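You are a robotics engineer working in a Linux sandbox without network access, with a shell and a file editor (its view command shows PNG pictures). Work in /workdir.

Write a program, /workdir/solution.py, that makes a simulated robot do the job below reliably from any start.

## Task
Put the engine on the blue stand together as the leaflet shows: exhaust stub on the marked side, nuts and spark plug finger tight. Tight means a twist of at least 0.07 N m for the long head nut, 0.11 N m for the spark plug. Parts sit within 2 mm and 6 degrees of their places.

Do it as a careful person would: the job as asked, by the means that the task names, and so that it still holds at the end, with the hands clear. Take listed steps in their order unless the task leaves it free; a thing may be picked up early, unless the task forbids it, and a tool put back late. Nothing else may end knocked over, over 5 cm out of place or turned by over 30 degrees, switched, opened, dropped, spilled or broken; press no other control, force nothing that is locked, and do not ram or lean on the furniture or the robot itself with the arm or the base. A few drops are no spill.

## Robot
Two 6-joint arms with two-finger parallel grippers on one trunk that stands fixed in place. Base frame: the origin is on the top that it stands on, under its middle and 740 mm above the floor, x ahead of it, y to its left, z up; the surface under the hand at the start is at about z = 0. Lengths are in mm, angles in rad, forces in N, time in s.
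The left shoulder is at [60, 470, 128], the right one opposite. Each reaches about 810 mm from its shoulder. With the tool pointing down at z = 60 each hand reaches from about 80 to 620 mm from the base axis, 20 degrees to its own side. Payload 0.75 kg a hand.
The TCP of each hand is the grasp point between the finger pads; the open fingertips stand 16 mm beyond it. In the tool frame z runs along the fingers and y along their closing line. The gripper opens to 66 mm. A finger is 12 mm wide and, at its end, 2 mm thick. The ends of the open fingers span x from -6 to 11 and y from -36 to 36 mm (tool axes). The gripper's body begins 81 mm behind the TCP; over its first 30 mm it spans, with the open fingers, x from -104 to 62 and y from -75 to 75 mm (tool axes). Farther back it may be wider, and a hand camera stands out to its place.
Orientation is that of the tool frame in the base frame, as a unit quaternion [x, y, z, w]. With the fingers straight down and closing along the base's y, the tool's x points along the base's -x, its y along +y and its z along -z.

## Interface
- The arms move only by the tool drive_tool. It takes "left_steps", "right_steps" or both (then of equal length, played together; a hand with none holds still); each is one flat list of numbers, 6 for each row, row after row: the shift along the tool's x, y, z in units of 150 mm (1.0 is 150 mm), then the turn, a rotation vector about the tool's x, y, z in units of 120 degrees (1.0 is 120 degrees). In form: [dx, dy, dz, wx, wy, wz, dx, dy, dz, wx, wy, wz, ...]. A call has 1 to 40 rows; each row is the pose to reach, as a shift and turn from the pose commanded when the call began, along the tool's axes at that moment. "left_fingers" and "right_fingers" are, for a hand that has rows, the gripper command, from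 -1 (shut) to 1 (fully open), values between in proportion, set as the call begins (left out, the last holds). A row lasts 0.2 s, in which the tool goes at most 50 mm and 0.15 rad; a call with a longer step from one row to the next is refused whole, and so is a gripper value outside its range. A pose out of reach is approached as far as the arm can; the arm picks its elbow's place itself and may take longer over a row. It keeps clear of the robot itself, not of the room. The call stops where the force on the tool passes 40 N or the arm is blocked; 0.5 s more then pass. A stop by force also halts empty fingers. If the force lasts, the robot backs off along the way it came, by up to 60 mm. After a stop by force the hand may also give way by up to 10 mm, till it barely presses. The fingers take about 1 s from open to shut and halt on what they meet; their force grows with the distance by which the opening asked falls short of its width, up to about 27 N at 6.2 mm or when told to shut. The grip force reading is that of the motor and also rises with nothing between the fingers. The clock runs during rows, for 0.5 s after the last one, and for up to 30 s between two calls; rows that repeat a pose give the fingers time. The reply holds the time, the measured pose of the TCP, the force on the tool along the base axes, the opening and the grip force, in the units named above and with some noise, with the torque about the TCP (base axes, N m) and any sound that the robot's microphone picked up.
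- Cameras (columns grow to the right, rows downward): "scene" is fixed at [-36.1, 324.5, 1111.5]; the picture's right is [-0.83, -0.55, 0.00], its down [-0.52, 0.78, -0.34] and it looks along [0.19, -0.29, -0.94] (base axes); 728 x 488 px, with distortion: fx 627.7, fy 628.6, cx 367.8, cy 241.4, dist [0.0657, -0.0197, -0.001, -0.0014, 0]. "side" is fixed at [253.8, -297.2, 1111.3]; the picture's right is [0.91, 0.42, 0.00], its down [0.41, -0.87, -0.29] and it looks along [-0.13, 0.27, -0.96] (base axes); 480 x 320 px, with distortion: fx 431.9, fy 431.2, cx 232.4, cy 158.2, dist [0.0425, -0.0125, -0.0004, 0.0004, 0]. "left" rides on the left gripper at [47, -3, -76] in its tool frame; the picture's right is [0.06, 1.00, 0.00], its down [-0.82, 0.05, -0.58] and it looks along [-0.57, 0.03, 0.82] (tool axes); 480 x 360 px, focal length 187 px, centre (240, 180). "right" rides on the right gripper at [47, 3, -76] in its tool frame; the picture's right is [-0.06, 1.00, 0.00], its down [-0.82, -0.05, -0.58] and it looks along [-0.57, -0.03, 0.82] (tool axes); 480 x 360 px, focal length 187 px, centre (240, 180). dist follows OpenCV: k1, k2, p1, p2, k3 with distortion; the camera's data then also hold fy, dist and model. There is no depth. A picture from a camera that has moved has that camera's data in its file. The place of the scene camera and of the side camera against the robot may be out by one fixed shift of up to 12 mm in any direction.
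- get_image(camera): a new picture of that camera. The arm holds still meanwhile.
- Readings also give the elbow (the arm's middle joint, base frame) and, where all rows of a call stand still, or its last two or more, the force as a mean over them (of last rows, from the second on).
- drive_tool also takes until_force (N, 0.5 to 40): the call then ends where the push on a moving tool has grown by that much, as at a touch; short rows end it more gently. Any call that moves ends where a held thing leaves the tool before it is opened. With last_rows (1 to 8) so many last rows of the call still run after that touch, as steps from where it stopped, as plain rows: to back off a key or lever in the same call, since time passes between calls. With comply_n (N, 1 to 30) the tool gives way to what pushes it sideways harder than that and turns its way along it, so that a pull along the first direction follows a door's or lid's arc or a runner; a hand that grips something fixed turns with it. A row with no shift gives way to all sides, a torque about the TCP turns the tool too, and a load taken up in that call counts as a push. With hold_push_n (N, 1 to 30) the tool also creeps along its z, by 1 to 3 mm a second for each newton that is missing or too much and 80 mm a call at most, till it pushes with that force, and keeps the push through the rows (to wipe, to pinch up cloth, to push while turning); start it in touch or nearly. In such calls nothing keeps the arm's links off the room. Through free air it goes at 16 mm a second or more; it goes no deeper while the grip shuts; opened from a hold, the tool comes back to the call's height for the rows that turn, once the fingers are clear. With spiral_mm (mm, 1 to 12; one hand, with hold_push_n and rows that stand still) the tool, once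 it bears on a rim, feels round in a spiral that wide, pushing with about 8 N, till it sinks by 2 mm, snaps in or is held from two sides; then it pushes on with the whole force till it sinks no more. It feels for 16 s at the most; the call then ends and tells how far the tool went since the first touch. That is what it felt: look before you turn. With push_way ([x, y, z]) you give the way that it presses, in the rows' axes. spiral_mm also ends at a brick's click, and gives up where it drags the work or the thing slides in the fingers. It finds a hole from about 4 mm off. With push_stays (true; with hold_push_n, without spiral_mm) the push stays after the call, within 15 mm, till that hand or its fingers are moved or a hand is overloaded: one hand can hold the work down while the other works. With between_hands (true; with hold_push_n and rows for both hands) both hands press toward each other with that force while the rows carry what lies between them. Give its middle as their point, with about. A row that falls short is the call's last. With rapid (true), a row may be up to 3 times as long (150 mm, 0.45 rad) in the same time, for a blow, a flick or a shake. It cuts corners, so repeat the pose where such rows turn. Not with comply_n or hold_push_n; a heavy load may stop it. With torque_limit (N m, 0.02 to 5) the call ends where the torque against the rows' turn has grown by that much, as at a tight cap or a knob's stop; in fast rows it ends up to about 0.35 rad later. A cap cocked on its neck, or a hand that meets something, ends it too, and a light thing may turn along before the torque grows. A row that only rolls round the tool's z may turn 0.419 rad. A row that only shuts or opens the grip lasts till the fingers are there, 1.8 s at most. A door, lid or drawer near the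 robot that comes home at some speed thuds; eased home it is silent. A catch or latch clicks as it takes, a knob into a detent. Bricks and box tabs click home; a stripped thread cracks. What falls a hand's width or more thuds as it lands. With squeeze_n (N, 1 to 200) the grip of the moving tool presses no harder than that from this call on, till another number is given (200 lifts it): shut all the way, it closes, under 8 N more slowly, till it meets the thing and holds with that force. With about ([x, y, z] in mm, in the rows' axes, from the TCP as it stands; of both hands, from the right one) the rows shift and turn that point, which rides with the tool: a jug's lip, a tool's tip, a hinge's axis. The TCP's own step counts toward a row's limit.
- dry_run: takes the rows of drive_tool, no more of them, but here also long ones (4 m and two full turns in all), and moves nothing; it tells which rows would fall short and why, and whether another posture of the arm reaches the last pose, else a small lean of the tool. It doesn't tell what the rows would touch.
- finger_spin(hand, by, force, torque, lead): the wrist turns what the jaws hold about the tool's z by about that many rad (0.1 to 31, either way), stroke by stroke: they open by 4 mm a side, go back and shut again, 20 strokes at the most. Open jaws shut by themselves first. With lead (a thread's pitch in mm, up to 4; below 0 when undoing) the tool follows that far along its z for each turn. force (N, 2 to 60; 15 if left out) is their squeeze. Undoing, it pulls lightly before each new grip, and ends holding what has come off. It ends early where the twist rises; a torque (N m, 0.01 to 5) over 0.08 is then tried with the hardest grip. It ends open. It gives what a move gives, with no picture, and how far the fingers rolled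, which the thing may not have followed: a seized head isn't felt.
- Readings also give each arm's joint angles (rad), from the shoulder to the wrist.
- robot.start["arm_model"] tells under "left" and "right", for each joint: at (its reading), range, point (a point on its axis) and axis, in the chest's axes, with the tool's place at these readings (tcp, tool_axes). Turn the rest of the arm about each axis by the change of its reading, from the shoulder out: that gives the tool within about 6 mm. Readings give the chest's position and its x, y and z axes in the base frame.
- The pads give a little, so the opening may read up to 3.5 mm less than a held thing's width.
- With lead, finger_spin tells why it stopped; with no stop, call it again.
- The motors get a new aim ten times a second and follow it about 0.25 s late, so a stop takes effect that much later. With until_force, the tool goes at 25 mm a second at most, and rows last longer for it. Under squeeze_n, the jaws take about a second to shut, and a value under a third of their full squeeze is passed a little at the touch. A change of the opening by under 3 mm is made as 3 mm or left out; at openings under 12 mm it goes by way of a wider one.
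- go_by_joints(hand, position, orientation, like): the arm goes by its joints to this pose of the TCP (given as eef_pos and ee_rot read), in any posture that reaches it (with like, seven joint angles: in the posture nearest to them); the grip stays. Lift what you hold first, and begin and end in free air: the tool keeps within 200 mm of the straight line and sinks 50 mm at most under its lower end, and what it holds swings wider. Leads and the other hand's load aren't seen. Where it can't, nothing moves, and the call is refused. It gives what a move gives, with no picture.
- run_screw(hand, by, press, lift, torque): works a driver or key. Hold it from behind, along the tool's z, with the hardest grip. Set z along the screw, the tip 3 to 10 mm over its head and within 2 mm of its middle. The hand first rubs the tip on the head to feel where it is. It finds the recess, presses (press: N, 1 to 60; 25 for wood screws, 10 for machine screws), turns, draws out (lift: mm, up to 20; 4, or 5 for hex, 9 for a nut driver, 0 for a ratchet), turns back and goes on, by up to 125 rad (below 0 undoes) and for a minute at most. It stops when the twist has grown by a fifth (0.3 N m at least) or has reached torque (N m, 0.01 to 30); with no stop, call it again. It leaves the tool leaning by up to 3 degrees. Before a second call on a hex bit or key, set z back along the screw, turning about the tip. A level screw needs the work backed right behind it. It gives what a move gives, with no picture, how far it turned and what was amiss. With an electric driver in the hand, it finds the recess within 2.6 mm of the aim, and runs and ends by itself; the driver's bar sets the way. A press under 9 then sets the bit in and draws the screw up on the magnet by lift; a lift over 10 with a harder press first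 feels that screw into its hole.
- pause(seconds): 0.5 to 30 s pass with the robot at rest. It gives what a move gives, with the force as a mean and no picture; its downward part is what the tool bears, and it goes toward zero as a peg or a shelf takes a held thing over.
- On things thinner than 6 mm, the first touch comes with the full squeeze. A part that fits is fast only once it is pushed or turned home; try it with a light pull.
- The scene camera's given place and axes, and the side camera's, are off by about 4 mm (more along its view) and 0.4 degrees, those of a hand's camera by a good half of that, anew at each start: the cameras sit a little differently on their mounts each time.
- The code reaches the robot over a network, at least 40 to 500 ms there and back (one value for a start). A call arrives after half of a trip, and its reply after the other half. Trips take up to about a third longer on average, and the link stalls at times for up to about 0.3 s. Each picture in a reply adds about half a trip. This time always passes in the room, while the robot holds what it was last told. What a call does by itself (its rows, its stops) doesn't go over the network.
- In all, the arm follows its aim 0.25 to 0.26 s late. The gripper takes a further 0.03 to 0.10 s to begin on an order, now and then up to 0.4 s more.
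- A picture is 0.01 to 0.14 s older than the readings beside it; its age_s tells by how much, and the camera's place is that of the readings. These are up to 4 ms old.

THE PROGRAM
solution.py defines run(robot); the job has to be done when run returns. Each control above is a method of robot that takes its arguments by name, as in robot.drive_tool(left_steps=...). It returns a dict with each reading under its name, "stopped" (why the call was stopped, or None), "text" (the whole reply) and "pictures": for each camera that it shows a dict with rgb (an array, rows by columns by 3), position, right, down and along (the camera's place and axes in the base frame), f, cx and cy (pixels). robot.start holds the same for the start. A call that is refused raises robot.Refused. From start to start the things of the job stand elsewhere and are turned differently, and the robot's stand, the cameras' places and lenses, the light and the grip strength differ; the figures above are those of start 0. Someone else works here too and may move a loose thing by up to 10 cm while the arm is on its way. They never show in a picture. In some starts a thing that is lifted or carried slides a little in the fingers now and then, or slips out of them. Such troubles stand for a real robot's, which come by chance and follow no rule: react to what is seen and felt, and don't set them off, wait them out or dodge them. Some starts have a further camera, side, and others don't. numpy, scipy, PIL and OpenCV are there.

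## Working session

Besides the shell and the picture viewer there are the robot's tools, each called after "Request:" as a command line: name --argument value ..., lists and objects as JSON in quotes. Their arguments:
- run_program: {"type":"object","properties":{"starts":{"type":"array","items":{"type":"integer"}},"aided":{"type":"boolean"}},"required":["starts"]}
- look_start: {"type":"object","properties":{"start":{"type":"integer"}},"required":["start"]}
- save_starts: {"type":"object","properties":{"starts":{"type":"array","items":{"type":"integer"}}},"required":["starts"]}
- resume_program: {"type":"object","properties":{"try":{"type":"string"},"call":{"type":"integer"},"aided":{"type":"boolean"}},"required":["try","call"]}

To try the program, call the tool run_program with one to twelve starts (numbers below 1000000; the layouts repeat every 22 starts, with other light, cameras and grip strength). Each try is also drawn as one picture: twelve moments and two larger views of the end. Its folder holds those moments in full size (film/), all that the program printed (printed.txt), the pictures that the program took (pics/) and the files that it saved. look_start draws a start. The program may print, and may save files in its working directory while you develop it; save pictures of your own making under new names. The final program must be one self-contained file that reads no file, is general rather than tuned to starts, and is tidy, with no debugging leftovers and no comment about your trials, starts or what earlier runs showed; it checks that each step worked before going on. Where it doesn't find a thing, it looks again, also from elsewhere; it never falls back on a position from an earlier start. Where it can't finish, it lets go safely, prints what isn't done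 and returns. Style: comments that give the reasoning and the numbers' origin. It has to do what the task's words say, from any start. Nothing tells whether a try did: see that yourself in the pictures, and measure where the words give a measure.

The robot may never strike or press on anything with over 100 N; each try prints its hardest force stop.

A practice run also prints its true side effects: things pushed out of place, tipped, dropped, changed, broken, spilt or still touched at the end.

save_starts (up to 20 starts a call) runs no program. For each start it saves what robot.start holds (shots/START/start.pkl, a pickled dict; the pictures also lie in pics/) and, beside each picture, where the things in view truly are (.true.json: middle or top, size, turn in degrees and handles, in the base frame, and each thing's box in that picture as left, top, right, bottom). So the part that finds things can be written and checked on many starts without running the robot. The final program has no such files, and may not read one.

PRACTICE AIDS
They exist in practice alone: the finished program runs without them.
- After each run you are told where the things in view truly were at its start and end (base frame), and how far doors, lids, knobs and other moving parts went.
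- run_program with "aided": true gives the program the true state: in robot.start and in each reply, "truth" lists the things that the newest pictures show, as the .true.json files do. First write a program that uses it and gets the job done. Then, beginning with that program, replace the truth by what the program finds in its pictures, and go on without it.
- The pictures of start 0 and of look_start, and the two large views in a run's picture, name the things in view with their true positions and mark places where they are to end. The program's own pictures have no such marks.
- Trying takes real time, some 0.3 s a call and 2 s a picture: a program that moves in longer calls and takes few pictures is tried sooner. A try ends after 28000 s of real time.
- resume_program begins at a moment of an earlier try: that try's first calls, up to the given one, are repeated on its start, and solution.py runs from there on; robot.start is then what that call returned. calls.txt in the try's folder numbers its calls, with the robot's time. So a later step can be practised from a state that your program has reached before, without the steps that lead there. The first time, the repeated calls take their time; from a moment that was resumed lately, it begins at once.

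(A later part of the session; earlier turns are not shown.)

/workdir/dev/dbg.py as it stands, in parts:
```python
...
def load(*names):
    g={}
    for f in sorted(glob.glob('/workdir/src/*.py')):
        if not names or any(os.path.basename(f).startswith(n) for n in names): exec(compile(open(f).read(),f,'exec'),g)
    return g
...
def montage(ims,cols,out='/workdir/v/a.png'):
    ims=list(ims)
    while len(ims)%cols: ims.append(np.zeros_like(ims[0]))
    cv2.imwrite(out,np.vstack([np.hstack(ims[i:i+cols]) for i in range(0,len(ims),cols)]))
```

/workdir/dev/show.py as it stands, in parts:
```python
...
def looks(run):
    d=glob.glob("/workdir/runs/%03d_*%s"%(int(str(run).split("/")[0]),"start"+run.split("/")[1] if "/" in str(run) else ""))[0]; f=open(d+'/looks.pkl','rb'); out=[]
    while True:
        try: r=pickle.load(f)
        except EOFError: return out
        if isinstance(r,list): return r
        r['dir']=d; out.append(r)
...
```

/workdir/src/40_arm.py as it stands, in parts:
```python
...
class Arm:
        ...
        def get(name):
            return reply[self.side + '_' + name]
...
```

```bash
cd /workdir; grep -E "^== mark|take miss|^over|^after|^let go|^clear|tighten|twist .* height|stroke" runs/025_start14/printed.txt | cut -c1-130 | awk '/screw plug 14 call 1439/{exit} {print}' | head -215
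```

```text
== mark calibrate left call 0 t 0 real 75 cpu 55 10:56:25
== mark calibrate right call 7 t 47.1 real 112 cpu 57 10:57:02
== mark fit dowel 0 call 16 t 71.8 real 143 cpu 61 10:57:33
take miss [-0.54 -0.32 -0.93]
over [-0.11 -0.65  7.1 ] 0.3004253270888676
after [-1.11  1.59 -1.32] 0.45431605525910546 [1.6 5.4 3.8]
over [ 0.56 -0.4   6.6 ] 0.3108767708267936
after [ 0.34 -0.57 -2.67] 0.3985200225069999 [2.3 6.7 3.6]
let go [0. 0. 0.] 2.2588727439225506e-06
clear [-0.17 -0.    0.14] 0.16165136874235309 [0.0, np.float64(0.8448177657973688)]
== mark fit dowel 1 call 51 t 142.9 real 237 cpu 74 10:59:07
take miss [-0.28 -0.9   1.54]
over [-0.34 -0.79  3.35] 0.43110048386895683
after [ 0.46  0.18 -7.34] 0.8353404599502368 [2.3 4.3 0.9]
let go [-0.28 -0.08 -0.26] 0.30155327747077404
clear [-0.26 -0.09 -0.27] 0.28971501294221513 [np.float64(0.6652163254808942), np.float64(0.8532570535668005)]
== mark fit base gasket 2 call 83 t 211.2 real 308 cpu 86 11:00:18
take miss [0.24 0.79 0.14]
over [-0.67  0.5   2.85] 0.5137974498978733
after [ 1.73 -0.59 -5.61] 0.541908548451366 [ 0.3 -0.1  1.5]
let go [ 0.16 -0.19 -0.  ] 0.4206386974116874
clear [ 0.19 -0.18 -0.04] 0.4777387242123654 [np.float64(0.8225519532197214), np.float64(0.865417739361334)]
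== mark fit cylinder 3 call 115 t 280.7 real 406 cpu 97 11:01:56
take miss [-1.59  0.26 -1.73]
over [0.51 0.58 3.19] 0.5315619308175525
after [ 0.35 -0.84 -6.02] 0.24417333876498032 [ 1.9  6.  -1.5]
let go [0.34 0.12 0.25] 0.11617427589082215
clear [0.3  0.1  0.29] 0.0970711980636739 [np.float64(0.7251357923676757), np.float64(0.8945099335276578)]
== mark fit head gasket 4 call 149 t 353.6 real 502 cpu 112 11:03:33
take miss [0.48 0.12 0.55]
over [-1.79 -1.06  4.35] 0.09623538658726152
after [ 0.49  0.58 -6.04] 0.18955311521783275 [ 0.8 -0.5  1.6]
let go [-0.83 -0.37  0.97] 0.15409562951055483
clear [-0.86 -0.27  0.83] 0.26608667118988155 [np.float64(0.8129902405566454), np.float64(0.8058429017384758)]
== mark fit head 5 call 179 t 419.1 real 595 cpu 121 11:05:05
take miss [-1.02 -2.5  -2.71]
take miss [-2.3  -0.2  -3.01]
take miss [-2.82  0.06 -2.54]
take miss [-1.53  0.44 -2.09]
take miss [-1.94 -0.68 -2.02]
== mark fit head 5 call 208 t 470.5 real 641 cpu 124 11:05:51
take miss [-1.03  0.55 -1.63]
== mark fit head 5 call 225 t 499.5 real 716 cpu 135 11:07:07
take miss [-0.01  1.19 -0.74]
over [-0.4   0.79  3.48] 0.12479130722649869
after [-0.68 -0.78 -3.39] 0.6550952808272812 [ 1.8 -5.2 -0.9]
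let go [-0.6  -0.8   0.55] 0.28285154434616294
clear [-0.68 -0.85  0.49] 0.2370220703300161 [np.float64(0.8037407040572353), np.float64(0.8190240439358882)]
== mark fit washer 6 call 250 t 568.7 real 871 cpu 154 11:09:41
take miss [-1.01  1.41 -0.92]
over [0.13 0.25 1.65] 0.8157327374643509
after [ 1.09 -0.04 -5.98] 2.4952621024647317 [2.  4.9 2. ]
let go [ 0.1  -0.21 -0.6 ] 0.04235150462180586
clear [ 0.14 -0.18 -0.63] 0.061730674582368084 [np.float64(0.6359102470457866), np.float64(0.7197755331317556)]
== mark fit washer 7 call 276 t 625.6 real 1012 cpu 168 11:12:02
take miss [ 0.54 -0.31  0.71]
over [ 0.31 -0.87  7.11] 0.15560274423832812
after [ 0.2   0.05 -4.21] 0.07455350508175007 [0.5 2.6 4.7]
let go [-0.47 -0.17 -0.69] 0.1211992135536852
clear [-0.41 -0.21 -0.65] 0.1781063083597726 [np.float64(0.6946842437393281), np.float64(0.8737568243395187)]
== mark fit washer 8 call 304 t 692.7 real 1187 cpu 182 11:14:57
take miss [ 0.22 -0.1   0.52]
over [1.09 0.16 4.55] 0.41189625018957976
after [ 0.    0.45 -5.33] 0.6594298311106803 [1.3 4.6 3.7]
let go [-0.26 -0.04 -0.36] 0.04779681177479324
clear [-0.25  0.03 -0.38] 0.03364879227524824 [np.float64(0.6606320093345578), np.float64(0.7347196458674786)]
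== mark fit washer 9 call 329 t 747.1 real 1275 cpu 191 11:16:25
take miss [-0.04  0.42  0.98]
over [-0.94  0.32  3.42] 0.12293667984807254
after [-0.02  0.13 -3.43] 0.7312228293103381 [1.5 1.8 8.8]
let go [-0.    0.09 -0.  ] 0.03263132611574941
clear [-0.02  0.08 -0.03] 0.038488645131226074 [np.float64(0.8810849729502691), np.float64(0.9143579714210935)]
== mark fit nut 10 call 375 t 826.9 real 1551 cpu 203 11:21:01
take miss [ 0.83 -0.82  0.22]
over [-0.26  0.59  3.15] 0.24846665265107987
after [-0.05 -0.07 -3.27] 0.30202480457545416 [1.7 4.3 2.3]
let go [-0.01 -0.07  5.92] 0.07796443910697043
clear [-0.04 -0.08  6.11] 0.13395351921548965 [np.float64(0.9040454001841922), np.float64(0.8977681234853446)]
== mark fit nut 11 call 398 t 871.4 real 1613 cpu 212 11:22:03
take miss [0.12 0.22 0.3 ]
over [0.07 0.01 4.19] 0.3060987083235172
after [ 0.2  -0.34 -2.88] 0.6408792607434199 [1.9 4.5 2.4]
let go [-0.   -0.11  5.7 ] 0.3985523117814389
clear [-0.   -0.15  5.76] 0.47795509303778005 [np.float64(0.8188893461320835), np.float64(0.8098876402057102)]
== mark fit nut 12 call 423 t 923.4 real 1680 cpu 221 11:23:10
take miss [ 2.08  0.13 -0.26]
over [-0.96  0.79  1.77] 0.9846410102053736
after [-1.21 -0.59 -1.67] 0.8921341559442877 [1.2 4.6 6. ]
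over [-1.76 -0.26  3.08] 0.16809961911058632
after [-0.97 -0.57 -2.04] 0.9060523320435139 [1.7 2.4 4.8]
over [-0.26  0.43  2.19] 0.49374198594140384
after [-0.82 -0.52 -2.21] 1.0763519090730949 [2.6 3.6 5. ]
over [-0.25  0.67  4.11] 0.3764680151478617
after [-0.64 -0.34 -2.37] 1.030507912535592 [1.3 3.8 5.5]
let go [-0.14  0.05  5.74] 0.40826165792465213
clear [-0.17  0.04  5.79] 0.36791863275944825 [np.float64(0.8667855806699957), np.float64(0.9092038126865237)]
== mark fit nut 13 call 467 t 1013.8 real 1794 cpu 231 11:25:05
take miss [-0.58  0.74 -0.23]
over [-0.78  0.68  4.36] 0.12751448947816765
after [-0.19  0.06 -3.61] 0.7435081498848456 [1.6 0.1 4.2]
let go [-0.07  0.1   5.51] 0.3716785092528131
clear [-0.1   0.16  5.6 ] 0.47041967397299755 [np.float64(0.8947497966452925), np.float64(0.8643407587859954)]
== mark screw nut 10 call 491 t 1059.7 real 1850 cpu 237 11:26:00
   stroke 326 twist -0.04 width 10.3 False
   stroke 299 twist -0.02 width 10.3 False
   stroke 301 twist -0.06 width 10.1 False
   stroke 300 twist -0.04 width 10.3 False
   stroke 300 twist -0.04 width 10.3 False
   stroke 300 twist -0.08 width 10.3 False
   stroke 300 twist -0.09 width 10.1 False
   stroke 47 twist 0.15 width 10.3 True
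   tighten idle 0.043 [0.08 0.11 0.16 0.11 0.14] 10.5
   twist 0.130 height 0.25
== mark screw nut 11 call 565 t 1211.1 real 2072 cpu 246 11:29:42
   stroke 322 twist -0.02 width 10.1 False
   stroke 299 twist -0.08 width 10.3 False
   stroke 300 twist -0.04 width 10.3 False
   stroke 299 twist -0.07 width 10.3 False
   stroke 300 twist -0.06 width 10.3 False
   stroke 301 twist -0.05 width 10.3 False
   stroke 300 twist -0.04 width 10.3 False
   stroke 300 twist -0.05 width 10.3 False
   stroke 96 twist 0.10 width 10.3 True
   tighten idle 0.044 [0.07 0.15 0.12 0.14] 10.5
   twist 0.120 height -0.40
== mark screw nut 12 call 644 t 1371.9 real 2318 cpu 256 11:33:49
   stroke 335 twist -0.04 width 10.3 False
   stroke 300 twist -0.04 width 10.3 False
   stroke 300 twist -0.07 width 10.3 False
   stroke 299 twist -0.09 width 10.3 False
   stroke 300 twist -0.09 width 10.3 False
   stroke 300 twist -0.07 width 10.3 False
   stroke 299 twist -0.06 width 10.3 False
   stroke 42 twist 0.05 width 10.3 True
   tighten idle 0.045 [0.06 0.12 0.09 0.17 0.11] 10.5
   twist 0.125 height -0.06
== mark screw nut 13 call 717 t 1520.8 real 2482 cpu 265 11:36:32
   stroke 312 twist -0.01 width 10.3 False
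   stroke 300 twist -0.06 width 10.3 False
   stroke 301 twist -0.06 width 10.3 False
   stroke 298 twist -0.06 width 10.3 False
   stroke 302 twist -0.04 width 10.1 False
   stroke 299 twist -0.07 width 10.3 False
   stroke 301 twist -0.03 width 10.1 False
   stroke 67 twist 0.09 width 10.3 True
   tighten idle 0.024 [0.08 0.18 0.13 0.15] 10.3
   twist 0.139 height -0.10
== mark fit plug 14 call 783 t 1656.3 real 2629 cpu 271 11:38:59
take miss [-0.57  1.32 -0.22]
over [-0.35  1.25  4.46] 0.27426920147966843
after [ 0.13 -0.35 -4.  ] 0.9153496336594299 [2.9 3.4 2.2]
let go [-0.07 -0.03  7.53] 0.13221015715757567
clear [-0.03 -0.03  7.59] 0.07850466975003736 [np.float64(0.708980651155292), np.float64(0.6712375717360041)]
== mark screw plug 14 call 806 t 1699.9 real 2682 cpu 278 11:39:52
   stroke 297 twist -0.07 width 19.7 False
   stroke 300 twist -0.05 width 19.7 False
   stroke 300 twist -0.10 width 19.7 False
   stroke 301 twist -0.08 width 19.7 False
   stroke 299 twist -0.06 width 19.7 False
   stroke 301 twist -0.07 width 19.7 True
   tighten idle 0.042 [0.21 0.21 0.18 0.42] 19.7
   twist 0.257 height 1.63
   stroke 3 twist 0.22 width 19.9 True
   tighten idle 0.035 [0.21 0.35 0.46 0.4 ] 20.6
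   twist 0.358 height 1.88
   stroke 3 twist 0.26 width 19.9 True
   tighten idle 0.052 [0.23 0.42 0.54 0.54] 20.4
   twist 0.431 height 1.94
   stroke 4 twist 0.28 width 18.9 True
   tighten idle 0.052 [0.14 0.16 0.29 0.29] 20.2
   twist 0.222 height 1.99
   stroke 4 twist 0.15 width 20.4 True
   tighten idle 0.039 [0.22 0.19 0.23 0.38] 19.9
   twist 0.256 height 2.08
   stroke 4 twist 0.15 width 19.9 True
   tighten idle 0.053 [0.27 0.43 0.52 0.41] 20.4
   twist 0.405 height 1.91
   stroke 4 twist 0.28 width 19.3 True
   tighten idle 0.038 [0.34 0.49 0.52 0.44] 20.4
   twist 0.449 height 1.94
   stroke 5 twist 0.33 width 17.8 True
   tighten idle 0.033 [0.22 0.35 0.53 0.54] 20.2
   twist 0.411 height 2.00
   stroke 4 twist 0.20 width 19.9 True
   tighten idle 0.057 [0.38 0.46 0.52 0.42] 20.6
   twist 0.445 height 1.92
   stroke 3 twist 0.21 width 19.7 True
   tighten idle 0.026 [0.19 0.34 0.4  0.44] 20.4
   twist 0.344 height 1.94
   stroke 3 twist 0.29 width 19.3 True
   tighten idle 0.041 [0.35 0.51 0.55 0.45] 20.6
   twist 0.464 height 2.02
   stroke 2 twist 0.24 width 19.9 True
   tighten idle 0.064 [0.26 0.43 0.53 0.4 ] 20.4
   twist 0.406 height 1.94
   stroke 3 twist 0.23 width 19.9 True
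   tighten idle 0.055 [0.24 0.37 0.44 0.4 ] 20.6
   twist 0.363 height 2.11
   stroke 2 twist 0.22 width 19.9 True
   tighten idle 0.031 [0.31 0.47 0.51 0.44] 20.4
   twist 0.435 height 2.09
   stroke 3 twist 0.21 width 19.9 True
   tighten idle 0.066 [0.22 0.37 0.54 0.52] 20.4
   twist 0.411 height 2.09
   stroke 4 twist 0.28 width 19.3 True
   tighten idle 0.038 [0.25 0.37 0.5  0.53] 20.4
   twist 0.413 height 1.98
   stroke 3 twist 0.24 width 19.9 True
   tighten idle 0.035 [0.48 0.62 0.47 0.44] 20.8
   twist 0.504 height 1.92
   stroke 2 twist 0.19 width 19.9 True
   tighten idle 0.031 [0.41 0.43 0.43 0.45] 20.8
   twist 0.429 height 1.92
   stroke 2 twist 0.16 width 19.9 True
   tighten idle 0.062 [0.17 0.44 0.56 0.5 ] 20.4
```

```bash
cd /workdir; ls runs/025_start14/pics | sed -n 95,125p | tr '\n' ' '; cd dev; cat > pic.py <<'EOF'
"""pic.py run/start name... : raw pictures by call number"""
from dbg import *
run=sys.argv[1]; d=glob.glob("/workdir/runs/%03d_*%s"%(int(run.split("/")[0]),"start"+run.split("/")[1] if "/" in run else ""))[0]
fs=sorted(glob.glob(d+'/pics/*.png'),key=lambda f:int(os.path.basename(f).split('_')[0]))
size=int(os.environ.get('SZ',640)); ims=[]
for a in sys.argv[2:]:
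    lo,hi=(map(int,a.split('-')) if '-' in a else (int(a),int(a)))
    for f in fs:
        if lo<=int(os.path.basename(f).split('_')[0])<=hi:
            im=cv2.imread(f)
            if 'BOX' in os.environ: b=eval(os.environ['BOX']); im=im[b[1]:b[3],b[0]:b[2]]
            im=cv2.resize(im,(size,size*3//4),interpolation=cv2.INTER_CUBIC); cv2.putText(im,os.path.basename(f),(4,16),0,.5,(0,255,255),1,cv2.LINE_AA); ims.append(im)
montage(ims,min(len(ims),1920//size))
EOF
python3 pic.py 25/14 215-220 232-234 236; python3 - <<'EOF'
import pickle
L=pickle.load(open('/workdir/runs/025_start14/calls.pkl','rb'))
for c,n,kw,r in L[213:222]:
    print(c,n,r.get('left_grip_width'),r.get('left_grasp_force'),r.get('left_contact_force'))
import collections
print(collections.Counter(l for c,n,kw,r in L for l in r['text'].split('\n') if not l.startswith(('left_','right_','chest','time_s'))).most_common(20))
EOF
```

```text
1027_right.json 1027_right.png 1031_right.json 1031_right.png 1034_right.json 1034_right.png 1036_right.json 1036_right.png 1048_right.json 1048_right.png 104_right.json 104_right.png 1050_right.json 1050_right.png 1054_right.json 1054_right.png 1056_right.json 1056_right.png 1058_right.json 1058_right.png 1070_right.json 1070_right.png 1072_right.json 1072_right.png 1076_right.json 1076_right.png 1078_right.json 1078_right.png 107_scene.json 107_scene.png 1080_right.json 214 drive_tool 48.1 0.1 [0.4, 1.6, 5.9]
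215 get_image None None None
216 drive_tool 41.4 23.6 [0.8, 4.6, 12.6]
217 get_image None None None
218 drive_tool 38.0 23.6 [1.0, 0.3, -3.8]
219 get_image None None None
220 get_image None None None
221 drive_tool 46.2 0.1 [-0.6, -0.9, -2.1]
222 drive_tool 46.2 0.1 [2.0, 0.7, -2.2]
[('taken', 658), ("right joints allow a turn about the tool's z of: [5.061, -0.873]", 615), ("right joints allow a turn about the tool's z of: [5.236, -0.698]", 322), ("right joints allow a turn about the tool's z of: [5.236, -0.873]", 168), ("right joints allow a turn about the tool's z of: [0.0, -5.934]", 70), ('stopped in row 2 (right hand): the torque grew by the amount asked; the commanded pose is now the measured one', 58), ("right joints allow a turn about the tool's z of: [5.061, -1.047]", 55), ("right joints allow a turn about the tool's z of: [3.84, -2.094]", 39), ("right joints allow a turn about the tool's z of: [5.411, -0.524]", 32), ("right joints allow a turn about the tool's z of: [5.585, -0.349]", 24), ("right joints allow a turn about the tool's z of: [3.491, -2.443]", 20), ("right joints allow a turn about the tool's z of: [0.349, -5.585]", 19), ("left joints allow a turn about the tool's z of: [2.443, -3.491]", 15), ("right joints allow a turn about the tool's z of: [0.175, -5.76]", 14), ("right joints allow a turn about the tool's z of: [5.76, -0.175]", 14), ("right joints allow a turn about the tool's z of: [0.524, -5.411]", 13), ("right joints allow a turn about the tool's z of: [4.887, -1.047]", 12), ("left joints allow a turn about the tool's z of: [1.92, -4.014]", 11), ("left joints allow a turn about the tool's z of: [1.92, -4.189]", 10), ("right joints allow a turn about the tool's z of: [4.538, -1.396]", 10)]
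```

View /workdir/v/a.png

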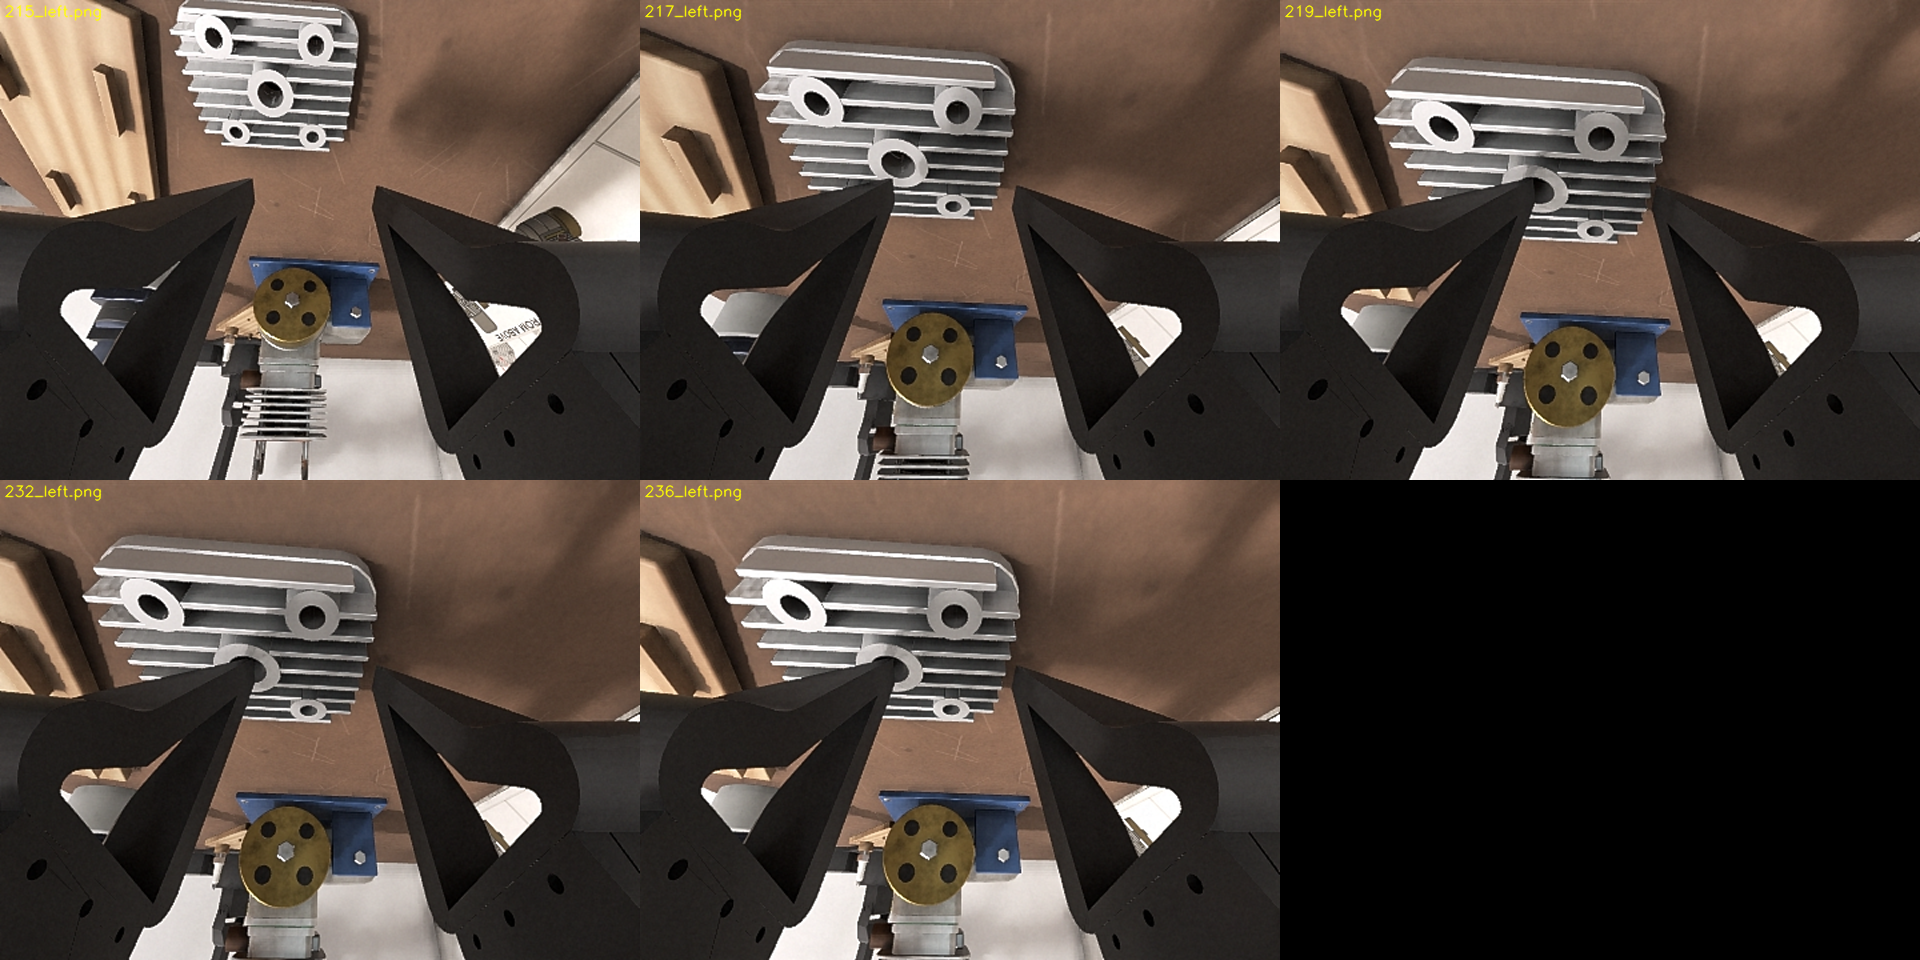

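```bash
cd /workdir/dev; python3 pic.py 25/14 221-231; sed -n 210,230p ../runs/025_start14/calls.txt | cut -c1-150
```

```text
210 473.6 s drive_tool
211 474.1 s get_image
212 477.4 s drive_tool
213 477.8 s get_image
214 481.5 s drive_tool
215 482.0 s get_image
216 484.8 s drive_tool
217 485.3 s get_image
218 489.8 s drive_tool
219 490.3 s get_image
220 491.1 s get_image
221 492.7 s drive_tool
222 494.9 s drive_tool
223 499.5 s drive_tool
224 499.9 s get_image
225 500.7 s get_image
226 510.1 s drive_tool
227 515.0 s drive_tool
228 515.5 s get_image
229 518.8 s drive_tool
230 519.3 s get_image
```

View /workdir/v/a.png

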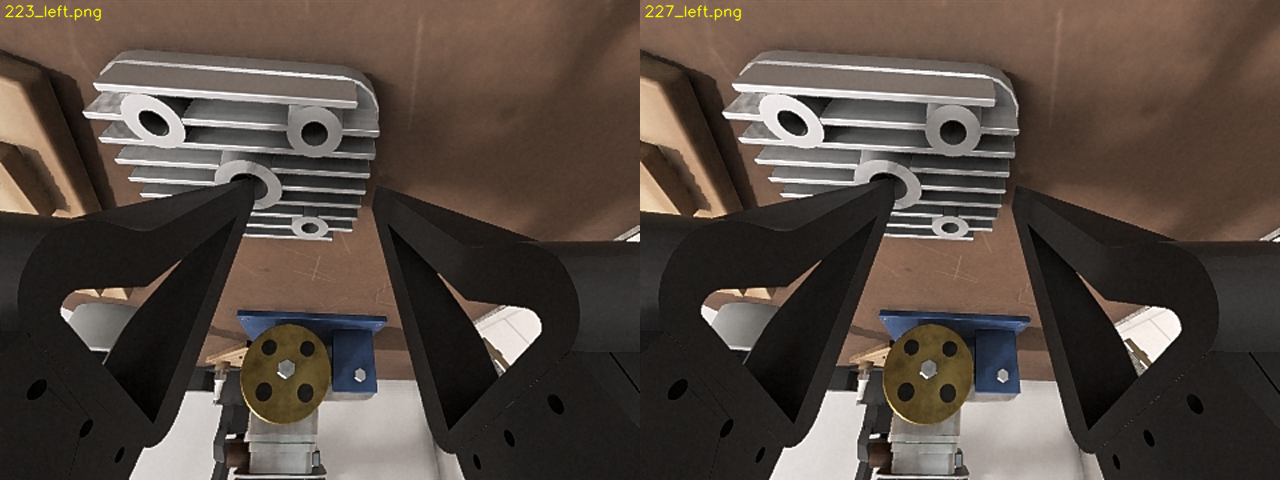

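```bash
cd /workdir/dev; ls ../runs/025_start14/pics | grep png | sort -n | head -12 | tr '\n' ' '; grep get_image ../runs/025_start14/calls.txt | head -8; ls ../runs/025_start14/pics | grep -c png; grep -c get_image ../runs/025_start14/calls.txt; cat > pic.py <<'EOF'
"""pic.py run/start call[-call]... : raw pictures by call number"""
from dbg import *
run=sys.argv[1]; d=glob.glob("/workdir/runs/%03d_*%s"%(int(run.split("/")[0]),"start"+run.split("/")[1] if "/" in run else ""))[0]
fs=sorted(glob.glob(d+'/pics/*.png'),key=lambda f:int(os.path.basename(f).split('_')[0]))
calls=[int(l.split()[0]) for l in open(d+'/calls.txt') if 'get_image' in l]
n=min(len(fs),len(calls)); pairs=list(zip(calls[-n:],fs[-n:]))
size=int(os.environ.get('SZ',640)); ims=[]
for a in sys.argv[2:]:
    lo,hi=(map(int,a.split('-')) if '-' in a else (int(a),int(a)))
    for c,f in pairs:
        if lo<=c<=hi:
            im=cv2.imread(f)
            if 'BOX' in os.environ: b=eval(os.environ['BOX']); im=im[b[1]:b[3],b[0]:b[2]]
            im=cv2.resize(im,(size,size*3//4),interpolation=cv2.INTER_CUBIC); cv2.putText(im,'%d %s'%(c,os.path.basename(f)),(4,16),0,.5,(0,255,255),1,cv2.LINE_AA); ims.append(im)
montage(ims,min(len(ims),1920//size))
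EOF
python3 pic.py 25/14 215-220 234 236
```

```text
000_left.png 000_right.png 000_scene.png 000_side.png 003_left.png 005_left.png 009_left.png 012_scene.png 013_side.png 016_right.png 018_right.png 022_right.png 2 35.2 s get_image
4 39.2 s get_image
7 47.6 s get_image
9 53.8 s get_image
10 54.5 s get_image
12 61.5 s get_image
14 66.3 s get_image
16 72.3 s get_image
662
658
```

View /workdir/v/a.png

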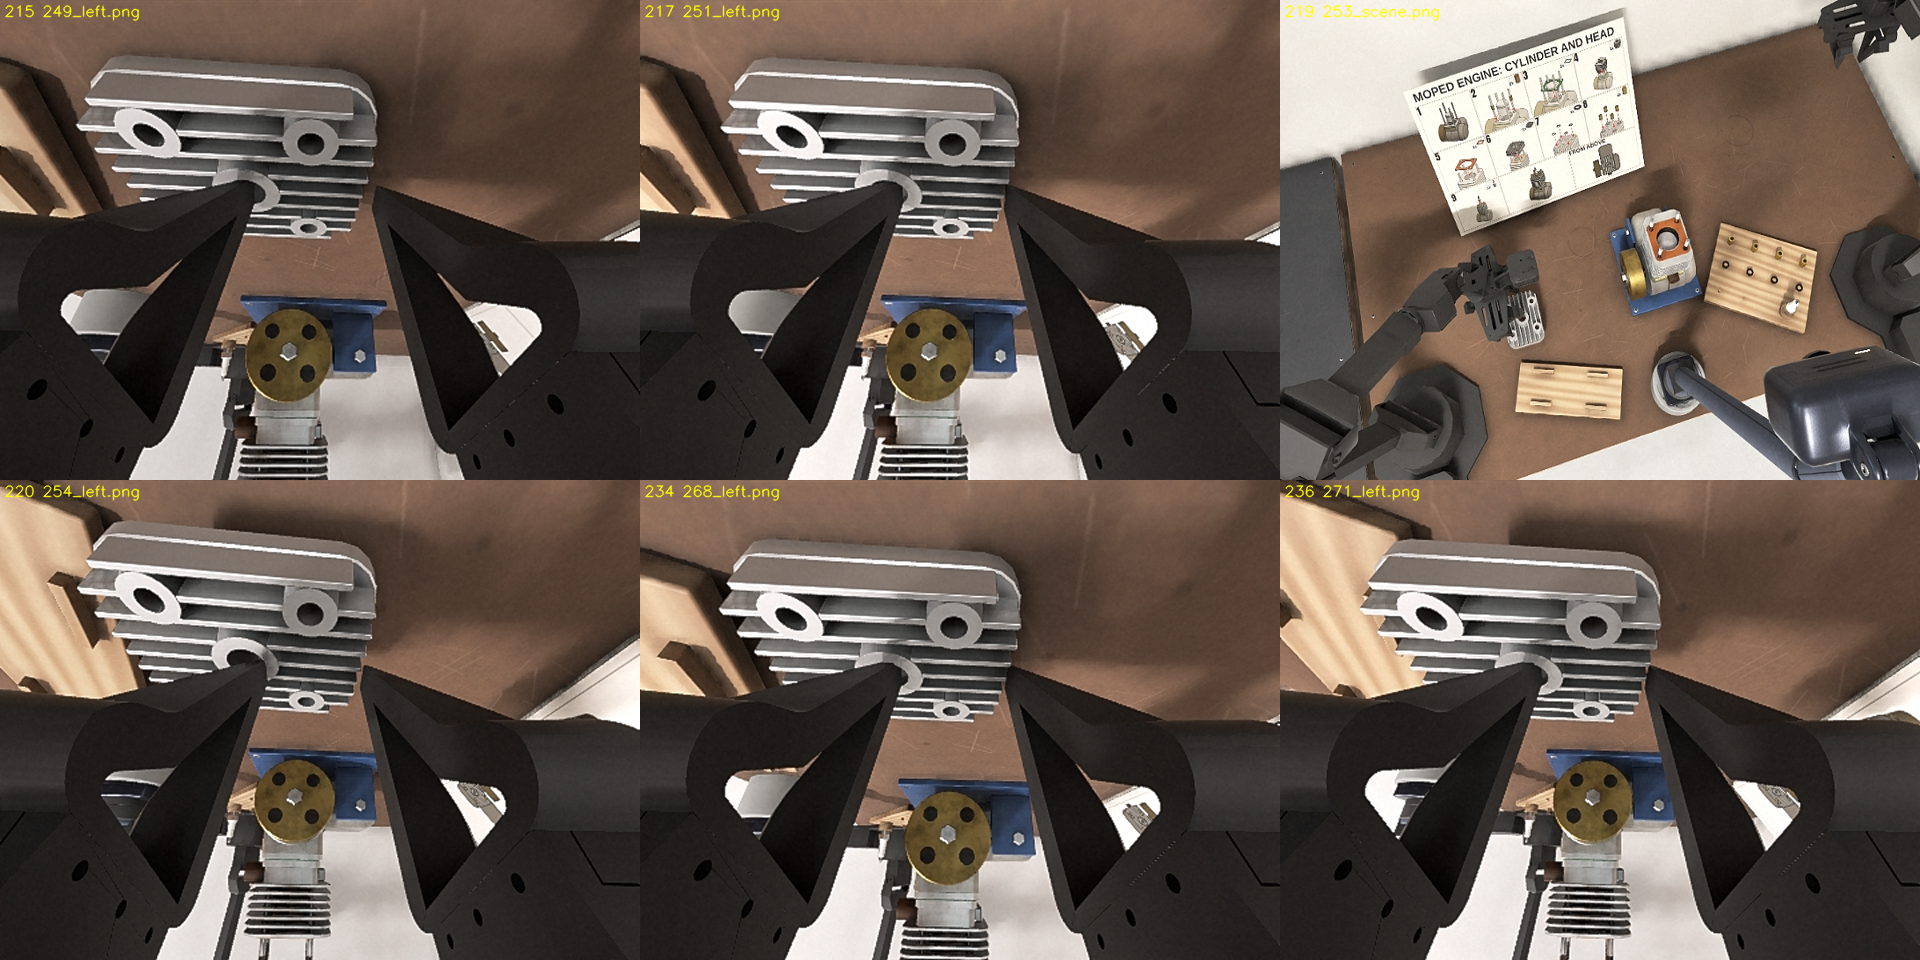

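```bash
cd /workdir; grep -E "see . board|^== mark fit|fingers 0.0" runs/025_start14/printed.txt | cut -c1-110 | awk '/screw/{exit} {print}' | grep -v "see s" | head -90; awk '/== mark fit washer 9/,/== mark fit nut 10/' runs/025_start14/printed.txt | grep -E "lower|after| r n" | cut -c1-150 | tail -22; free -m
```

```text
== mark fit dowel 0 call 16 t 71.8 real 143 cpu 61 10:57:33
   #20 see r board+ 0.76 moved [-1.95 -1.06  0.66  0.03  0.16 -0.11]
   #22 see r board+ 0.71 moved [-0.76  0.35  0.22  0.07  0.11  0.08]
   #24 see r board+ 0.67 moved [-0.29  0.16  0.2   0.04  0.07  0.03]
   #25 t97 r fingers 0.0 -> 8.2 force 24.1 moved [-0.4 -0.3 -0.4]
== mark fit dowel 1 call 51 t 142.9 real 237 cpu 74 10:59:07
   #55 see r board+ 0.79 moved [-0.74 -0.65 -0.1  -0.14  0.09  0.06]
   #57 see r board+ 0.77 moved [-0.46 -0.05  0.34 -0.02  0.06  0.02]
   #59 see r board+ 0.75 moved [-0.1  -0.1  -0.03 -0.03 -0.   -0.02]
   #60 t170 r fingers 0.0 -> 8.2 force 23.9 moved [-0.7  0.4 -0.2]
== mark fit base gasket 2 call 83 t 211.2 real 308 cpu 86 11:00:18
   #95 t242 l fingers 0.0 -> 6.5 force 24.0 moved [-0.3  0.7 -0.8]
== mark fit cylinder 3 call 115 t 280.7 real 406 cpu 97 11:01:56
   #126 t306 r fingers 0.0 -> 25.4 force 24.2 moved [0.3 0.4 0.2]
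== mark fit head gasket 4 call 149 t 353.6 real 502 cpu 112 11:03:33
   #161 t383 l fingers 0.0 -> 10.1 force 23.8 moved [-0.5  0.3 -0.2]
== mark fit head 5 call 179 t 419.1 real 595 cpu 121 11:05:05
== mark fit head 5 call 208 t 470.5 real 641 cpu 124 11:05:51
   #216 t485 l fingers 0.0 -> 41.4 force 23.6 moved [-0.5 -0.1 -0.2]
== mark fit head 5 call 225 t 499.5 real 716 cpu 135 11:07:07
   #233 t526 l fingers 0.0 -> 42.0 force 23.7 moved [-1.1 -0.2  0. ]
== mark fit washer 6 call 250 t 568.7 real 871 cpu 154 11:09:41
   #256 see r board+ 0.79 moved [ 1.16 -0.23  0.1  -0.03 -0.2   0.21]
   #258 see r board+ 0.67 moved [ 0.53 -0.38  0.32  0.01 -0.08  0.17]
   #260 see r board+ 0.65 moved [-0.2   0.04  0.16  0.04  0.03  0.08]
   #261 t601 r fingers 0.0 -> 13.4 force 24.0 moved [-0.1 -0.4 -0.5]
== mark fit washer 7 call 276 t 625.6 real 1012 cpu 168 11:12:02
   #280 see r board+ 0.78 moved [ 0.55 -0.36 -0.44 -0.06 -0.06  0.27]
   #282 see r board+ 0.69 moved [ 0.22 -0.25  0.06 -0.02  0.03  0.18]
   #284 see r board+ 0.69 moved [ 0.31 -0.17 -0.02 -0.03  0.    0.11]
   #285 t654 r fingers 0.0 -> 13.4 force 23.8 moved [ 0.  -0.9 -0.8]
== mark fit washer 8 call 304 t 692.7 real 1187 cpu 182 11:14:57
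   #309 see r board+ 0.75 moved [ 1.59  0.73 -0.24  0.14 -0.22  0.31]
   #311 see r board+ 0.64 moved [ 0.59  0.08  0.18  0.05 -0.05  0.26]
   #313 see r board+ 0.65 moved [ 0.37  0.31 -0.17  0.06 -0.03  0.18]
   #314 t722 r fingers 0.0 -> 12.8 force 23.7 moved [ 0.  -0.1 -0.3]
== mark fit washer 9 call 329 t 747.1 real 1275 cpu 191 11:16:25
   #332 see r board+ 0.70 moved [ 2.24  0.92 -0.25  0.19 -0.31  0.26]
   #334 see r board+ 0.70 moved [ 1.32  0.27  0.08  0.09 -0.13  0.16]
   #336 see r board+ 0.67 moved [ 0.78  0.06 -0.1   0.03 -0.09  0.08]
   #337 t766 r fingers 0.0 -> 13.4 force 24.3 moved [-0.5 -0.8 -0.6]
== mark fit nut 10 call 375 t 826.9 real 1551 cpu 203 11:21:01
   #378 see r board+ 0.85 moved [ 2.   -0.89 -0.11 -0.13 -0.3   0.14]
   #380 see r board+ 0.79 moved [ 0.97 -0.78  0.09 -0.14 -0.16 -0.01]
   #382 see r board+ 0.73 moved [ 0.31 -0.54 -0.04 -0.09 -0.06 -0.03]
   #383 t847 r fingers 0.0 -> 10.3 force 23.9 moved [-0.2  0.  -0.4]
== mark fit nut 11 call 398 t 871.4 real 1613 cpu 212 11:22:03
   #402 see r board+ 0.80 moved [ 2.92 -0.55 -0.32 -0.1  -0.47  0.05]
   #404 see r board+ 0.68 moved [ 0.93 -0.45 -0.04 -0.09 -0.16 -0.05]
   #406 see r board+ 0.66 moved [ 0.97 -0.14 -0.11 -0.03 -0.17 -0.03]
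   #407 t894 r fingers 0.0 -> 10.3 force 23.6 moved [ 0.3 -0.5 -0.6]
== mark fit nut 12 call 423 t 923.4 real 1680 cpu 221 11:23:10
   #428 see r board+ 0.65 moved [ 2.87  0.4  -0.92  0.06 -0.47 -0.  ]
   #430 see r board+ 0.65 moved [ 1.59  0.2  -0.56  0.04 -0.28  0.  ]
   #432 see r board+ 0.69 moved [ 0.86  0.03 -0.22  0.01 -0.15 -0.02]
   #433 t951 r fingers 0.0 -> 10.3 force 24.1 moved [ 0.  -0.6 -0.1]
== mark fit nut 13 call 467 t 1013.8 real 1794 cpu 231 11:25:05
   #470 see r board+ 0.71 moved [ 3.26  0.68 -0.74  0.12 -0.5   0.15]
   #472 see r board+ 0.77 moved [ 1.43  0.39 -0.28  0.08 -0.22  0.16]
   #474 see r board+ 0.71 moved [ 0.91  0.12 -0.32  0.03 -0.14  0.12]
   #475 t1032 r fingers 0.0 -> 10.3 force 24.4 moved [-1.  -0.2 -0.7]
   #503 t1082 r fingers 0.0 -> 10.3 force 23.8 moved [-0.   0.2 -0.6]
   #508 t1094 r fingers 0.0 -> 10.3 force 24.2 moved [ 0.  -0.2  0.1]
   #513 t1106 r fingers 0.0 -> 10.1 force 24.2 moved [-0.1  0.4  0.1]
   #518 t1119 r fingers 0.0 -> 10.3 force 23.9 moved [-0.5  1.1  0.7]
   #523 t1131 r fingers 0.0 -> 10.3 force 24.0 moved [-0.9  0.9  0.3]
   #528 t1143 r fingers 0.0 -> 10.3 force 23.9 moved [-0.7  1.4 -0.2]
   #535 t1158 r fingers 0.0 -> 10.3 force 24.4 moved [-0.  -0.4  0. ]
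   #540 t1173 r fingers 0.0 -> 10.3 force 24.1 moved [-0.2  0.2  0. ]
   #557 t1198 r fingers 0.0 -> 10.3 force 23.5 moved [ 1.1 -1.   0.1]
   #574 t1225 r fingers 0.0 -> 10.3 force 24.0 moved [ 0.1 -0.2 -0.3]
   #581 t1241 r fingers 0.0 -> 10.1 force 24.2 moved [-0.3 -0.3 -0.1]
   #586 t1253 r fingers 0.0 -> 10.3 force 24.3 moved [-0.2 -0.1  0.2]
   #593 t1267 r fingers 0.0 -> 10.3 force 23.4 moved [-0.5  1.  -0.4]
   #598 t1280 r fingers 0.0 -> 10.3 force 24.0 moved [ 0.1 -0.5  0. ]
   #605 t1293 r fingers 0.0 -> 10.3 force 23.5 moved [ 0.2 -0.5  0. ]
   #612 t1308 r fingers 0.0 -> 10.3 force 24.3 moved [-0.1 -1.   0.2]
   #617 t1320 r fingers 0.0 -> 10.3 force 24.0 moved [ 0.3 -1.6  0.1]
   #624 t1338 r fingers 0.0 -> 10.3 force 24.1 moved [ 0.2 -0.5  0. ]
   #637 t1360 r fingers 0.0 -> 10.3 force 23.9 moved [ 0.2 -0.2  0.3]
   #653 t1386 r fingers 0.0 -> 10.3 force 23.8 moved [-0.1  0.7 -0.3]
   #658 t1400 r fingers 0.0 -> 10.3 force 24.1 moved [0.2 0.1 0.1]
   #665 t1414 r fingers 0.0 -> 10.3 force 24.0 moved [-0.3  0.4  0.1]
   #670 t1426 r fingers 0.0 -> 10.3 force 23.5 moved [0.3 0.6 0. ]
   #675 t1438 r fingers 0.0 -> 10.5 force 24.1 moved [-0.5  0.3  0.1]
   #680 t1450 r fingers 0.0 -> 10.5 force 24.4 moved [-0.2  0.5  0.1]
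   #685 t1462 r fingers 0.0 -> 10.5 force 24.4 moved [0.1 0.8 0.4]
   #694 t1484 r fingers 0.0 -> 10.3 force 23.8 moved [ 0.1 -0.4  0.1]
   #709 t1507 r fingers 0.0 -> 10.5 force 23.9 moved [-2.2  2.1  0.1]
   #726 t1535 r fingers 0.0 -> 10.3 force 23.9 moved [ 0.3 -0.3  0. ]
   #347 t788 r n11 by [ 0.43  0.98 -9.41] miss [-0.33 -0.18  2.31] dq [ 0.13 -0.21 -0.15 -0.23  0.11 -0.07] F [1.5 1.8 8.8]
after [-0.02  0.13 -3.43] 0.7312228293103381 [1.5 1.8 8.8]
   #349 t790 r n1 by [ 0.18  0.14 -4.49] miss [-0.08 -0.14  4.39] dq [ 0.05 -0.53 -0.03 -0.11 -0.2   0.36] F [1.5 2.7 8.2]
lower 3.299999999999997 [-0.06  0.09  7.81] 0.9905540835648516 [1.5 2.7 8.2]
   #351 t793 r n3 by [0.04 0.21 6.15] miss [ 0.16 -1.41 -0.45] dq [-0.01 -0.29  0.46 -0.18 -0.25 -0.01] F [-0.9 -1.3  0.2]
   #353 t796 r n3 by [ -0.18   1.4  -10.26] miss [-0.22 -0.1   4.56] dq [ 0.04 -0.37 -0.31 -0.05  0.16  0.19] F [0.8 1.1 8.8]
lower 3.299999999999997 [-0.29  0.09  7.9 ] 0.47716615276922913 [0.8 1.1 8.8]
   #355 t799 r n1 by [ 0.16  0.37 -4.54] miss [-0.06 -0.27  4.54] dq [ 0.07 -0.41 -0.25 -0.18  0.11 -0.12] F [-0.5  0.5  8.2]
lower 3.299999999999997 [-0.23  0.06  8.02] 0.6163153391426275 [-0.5  0.5  8.2]
   #357 t802 r n3 by [0.03 0.29 5.95] miss [ 0.07 -0.79  2.55] dq [ 0.02 -0.17 -0.26 -0.19  0.35  0.1 ] F [-1.3 -3.1 -2.3]
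   #359 t805 r n3 by [ -0.16   0.51 -13.3 ] miss [ 0.46 -0.31  4.8 ] dq [-0.12 -0.53 -0.09  0.12 -0.15 -0.  ] F [ 0.3  1.  10.3]
lower 3.299999999999997 [-0.37 -0.05  8.11] 0.8646253362582028 [ 0.3  1.  10.3]
   #361 t808 r n1 by [-0.02  0.52 -4.74] miss [ 0.02 -0.42  4.94] dq [-0.05 -0.4  -0.34  0.04  0.25 -0.03] F [-2.  -1.9 -0.1]
lower 3.299999999999997 [-0.34 -0.1   8.29] 0.644082652432675 [-2.  -1.9 -0.1]
   #363 t811 r n3 by [-0.17  0.41  5.87] miss [ 0.17 -1.31  1.73] dq [-0.11 -0.33  0.12  0.03  0.05 -0.21] F [-2.3 -2.6 -2.2]
   #365 t814 r n3 by [ -0.09   1.31 -12.52] miss [ 0.09 -0.31  4.62] dq [-0.04 -0.68  0.16  0.04 -0.42 -0.33] F [ 1.3  0.6 10.1]
lower 3.299999999999997 [-0.3   0.08  8.18] 1.2711669677958848 [ 1.3  0.6 10.1]
   #367 t817 r n1 by [ 0.11  0.51 -4.79] miss [-0.11 -0.41  4.89] dq [-0.04 -0.51 -0.16  0.07  0.03 -0.4 ] F [-1.3 -4.   0.1]
lower 3.299999999999997 [-0.19  0.04  8.22] 0.8289114490211565 [-1.3 -4.   0.1]
   #369 t820 r n3 by [-0.05  0.3   6.03] miss [-0.25 -0.2   2.97] dq [-0.01 -0.35 -0.03  0.06 -0.09 -0.2 ] F [-1.7 -3.5 -2.7]
   #373 t825 r n1 by [-0.   -1.72  6.79] miss [-0.4  -1.98  3.21] dq [-0.04 -0.67  0.33 -0.04 -0.12  0.04] F [ 0.  -0.1 -2.1]
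   #374 t827 r n2 by [-0.13 -0.07 16.01] miss [ 0.03 -1.53  2.29] dq [-0.15 -0.25 -0.1   0.13  0.32 -0.11] F [-1.4 -3.2 -1.8]
               total        used        free      shared  buff/cache   available
Mem:            3984         217        3858          13          65        3767
Swap:              0           0           0
```

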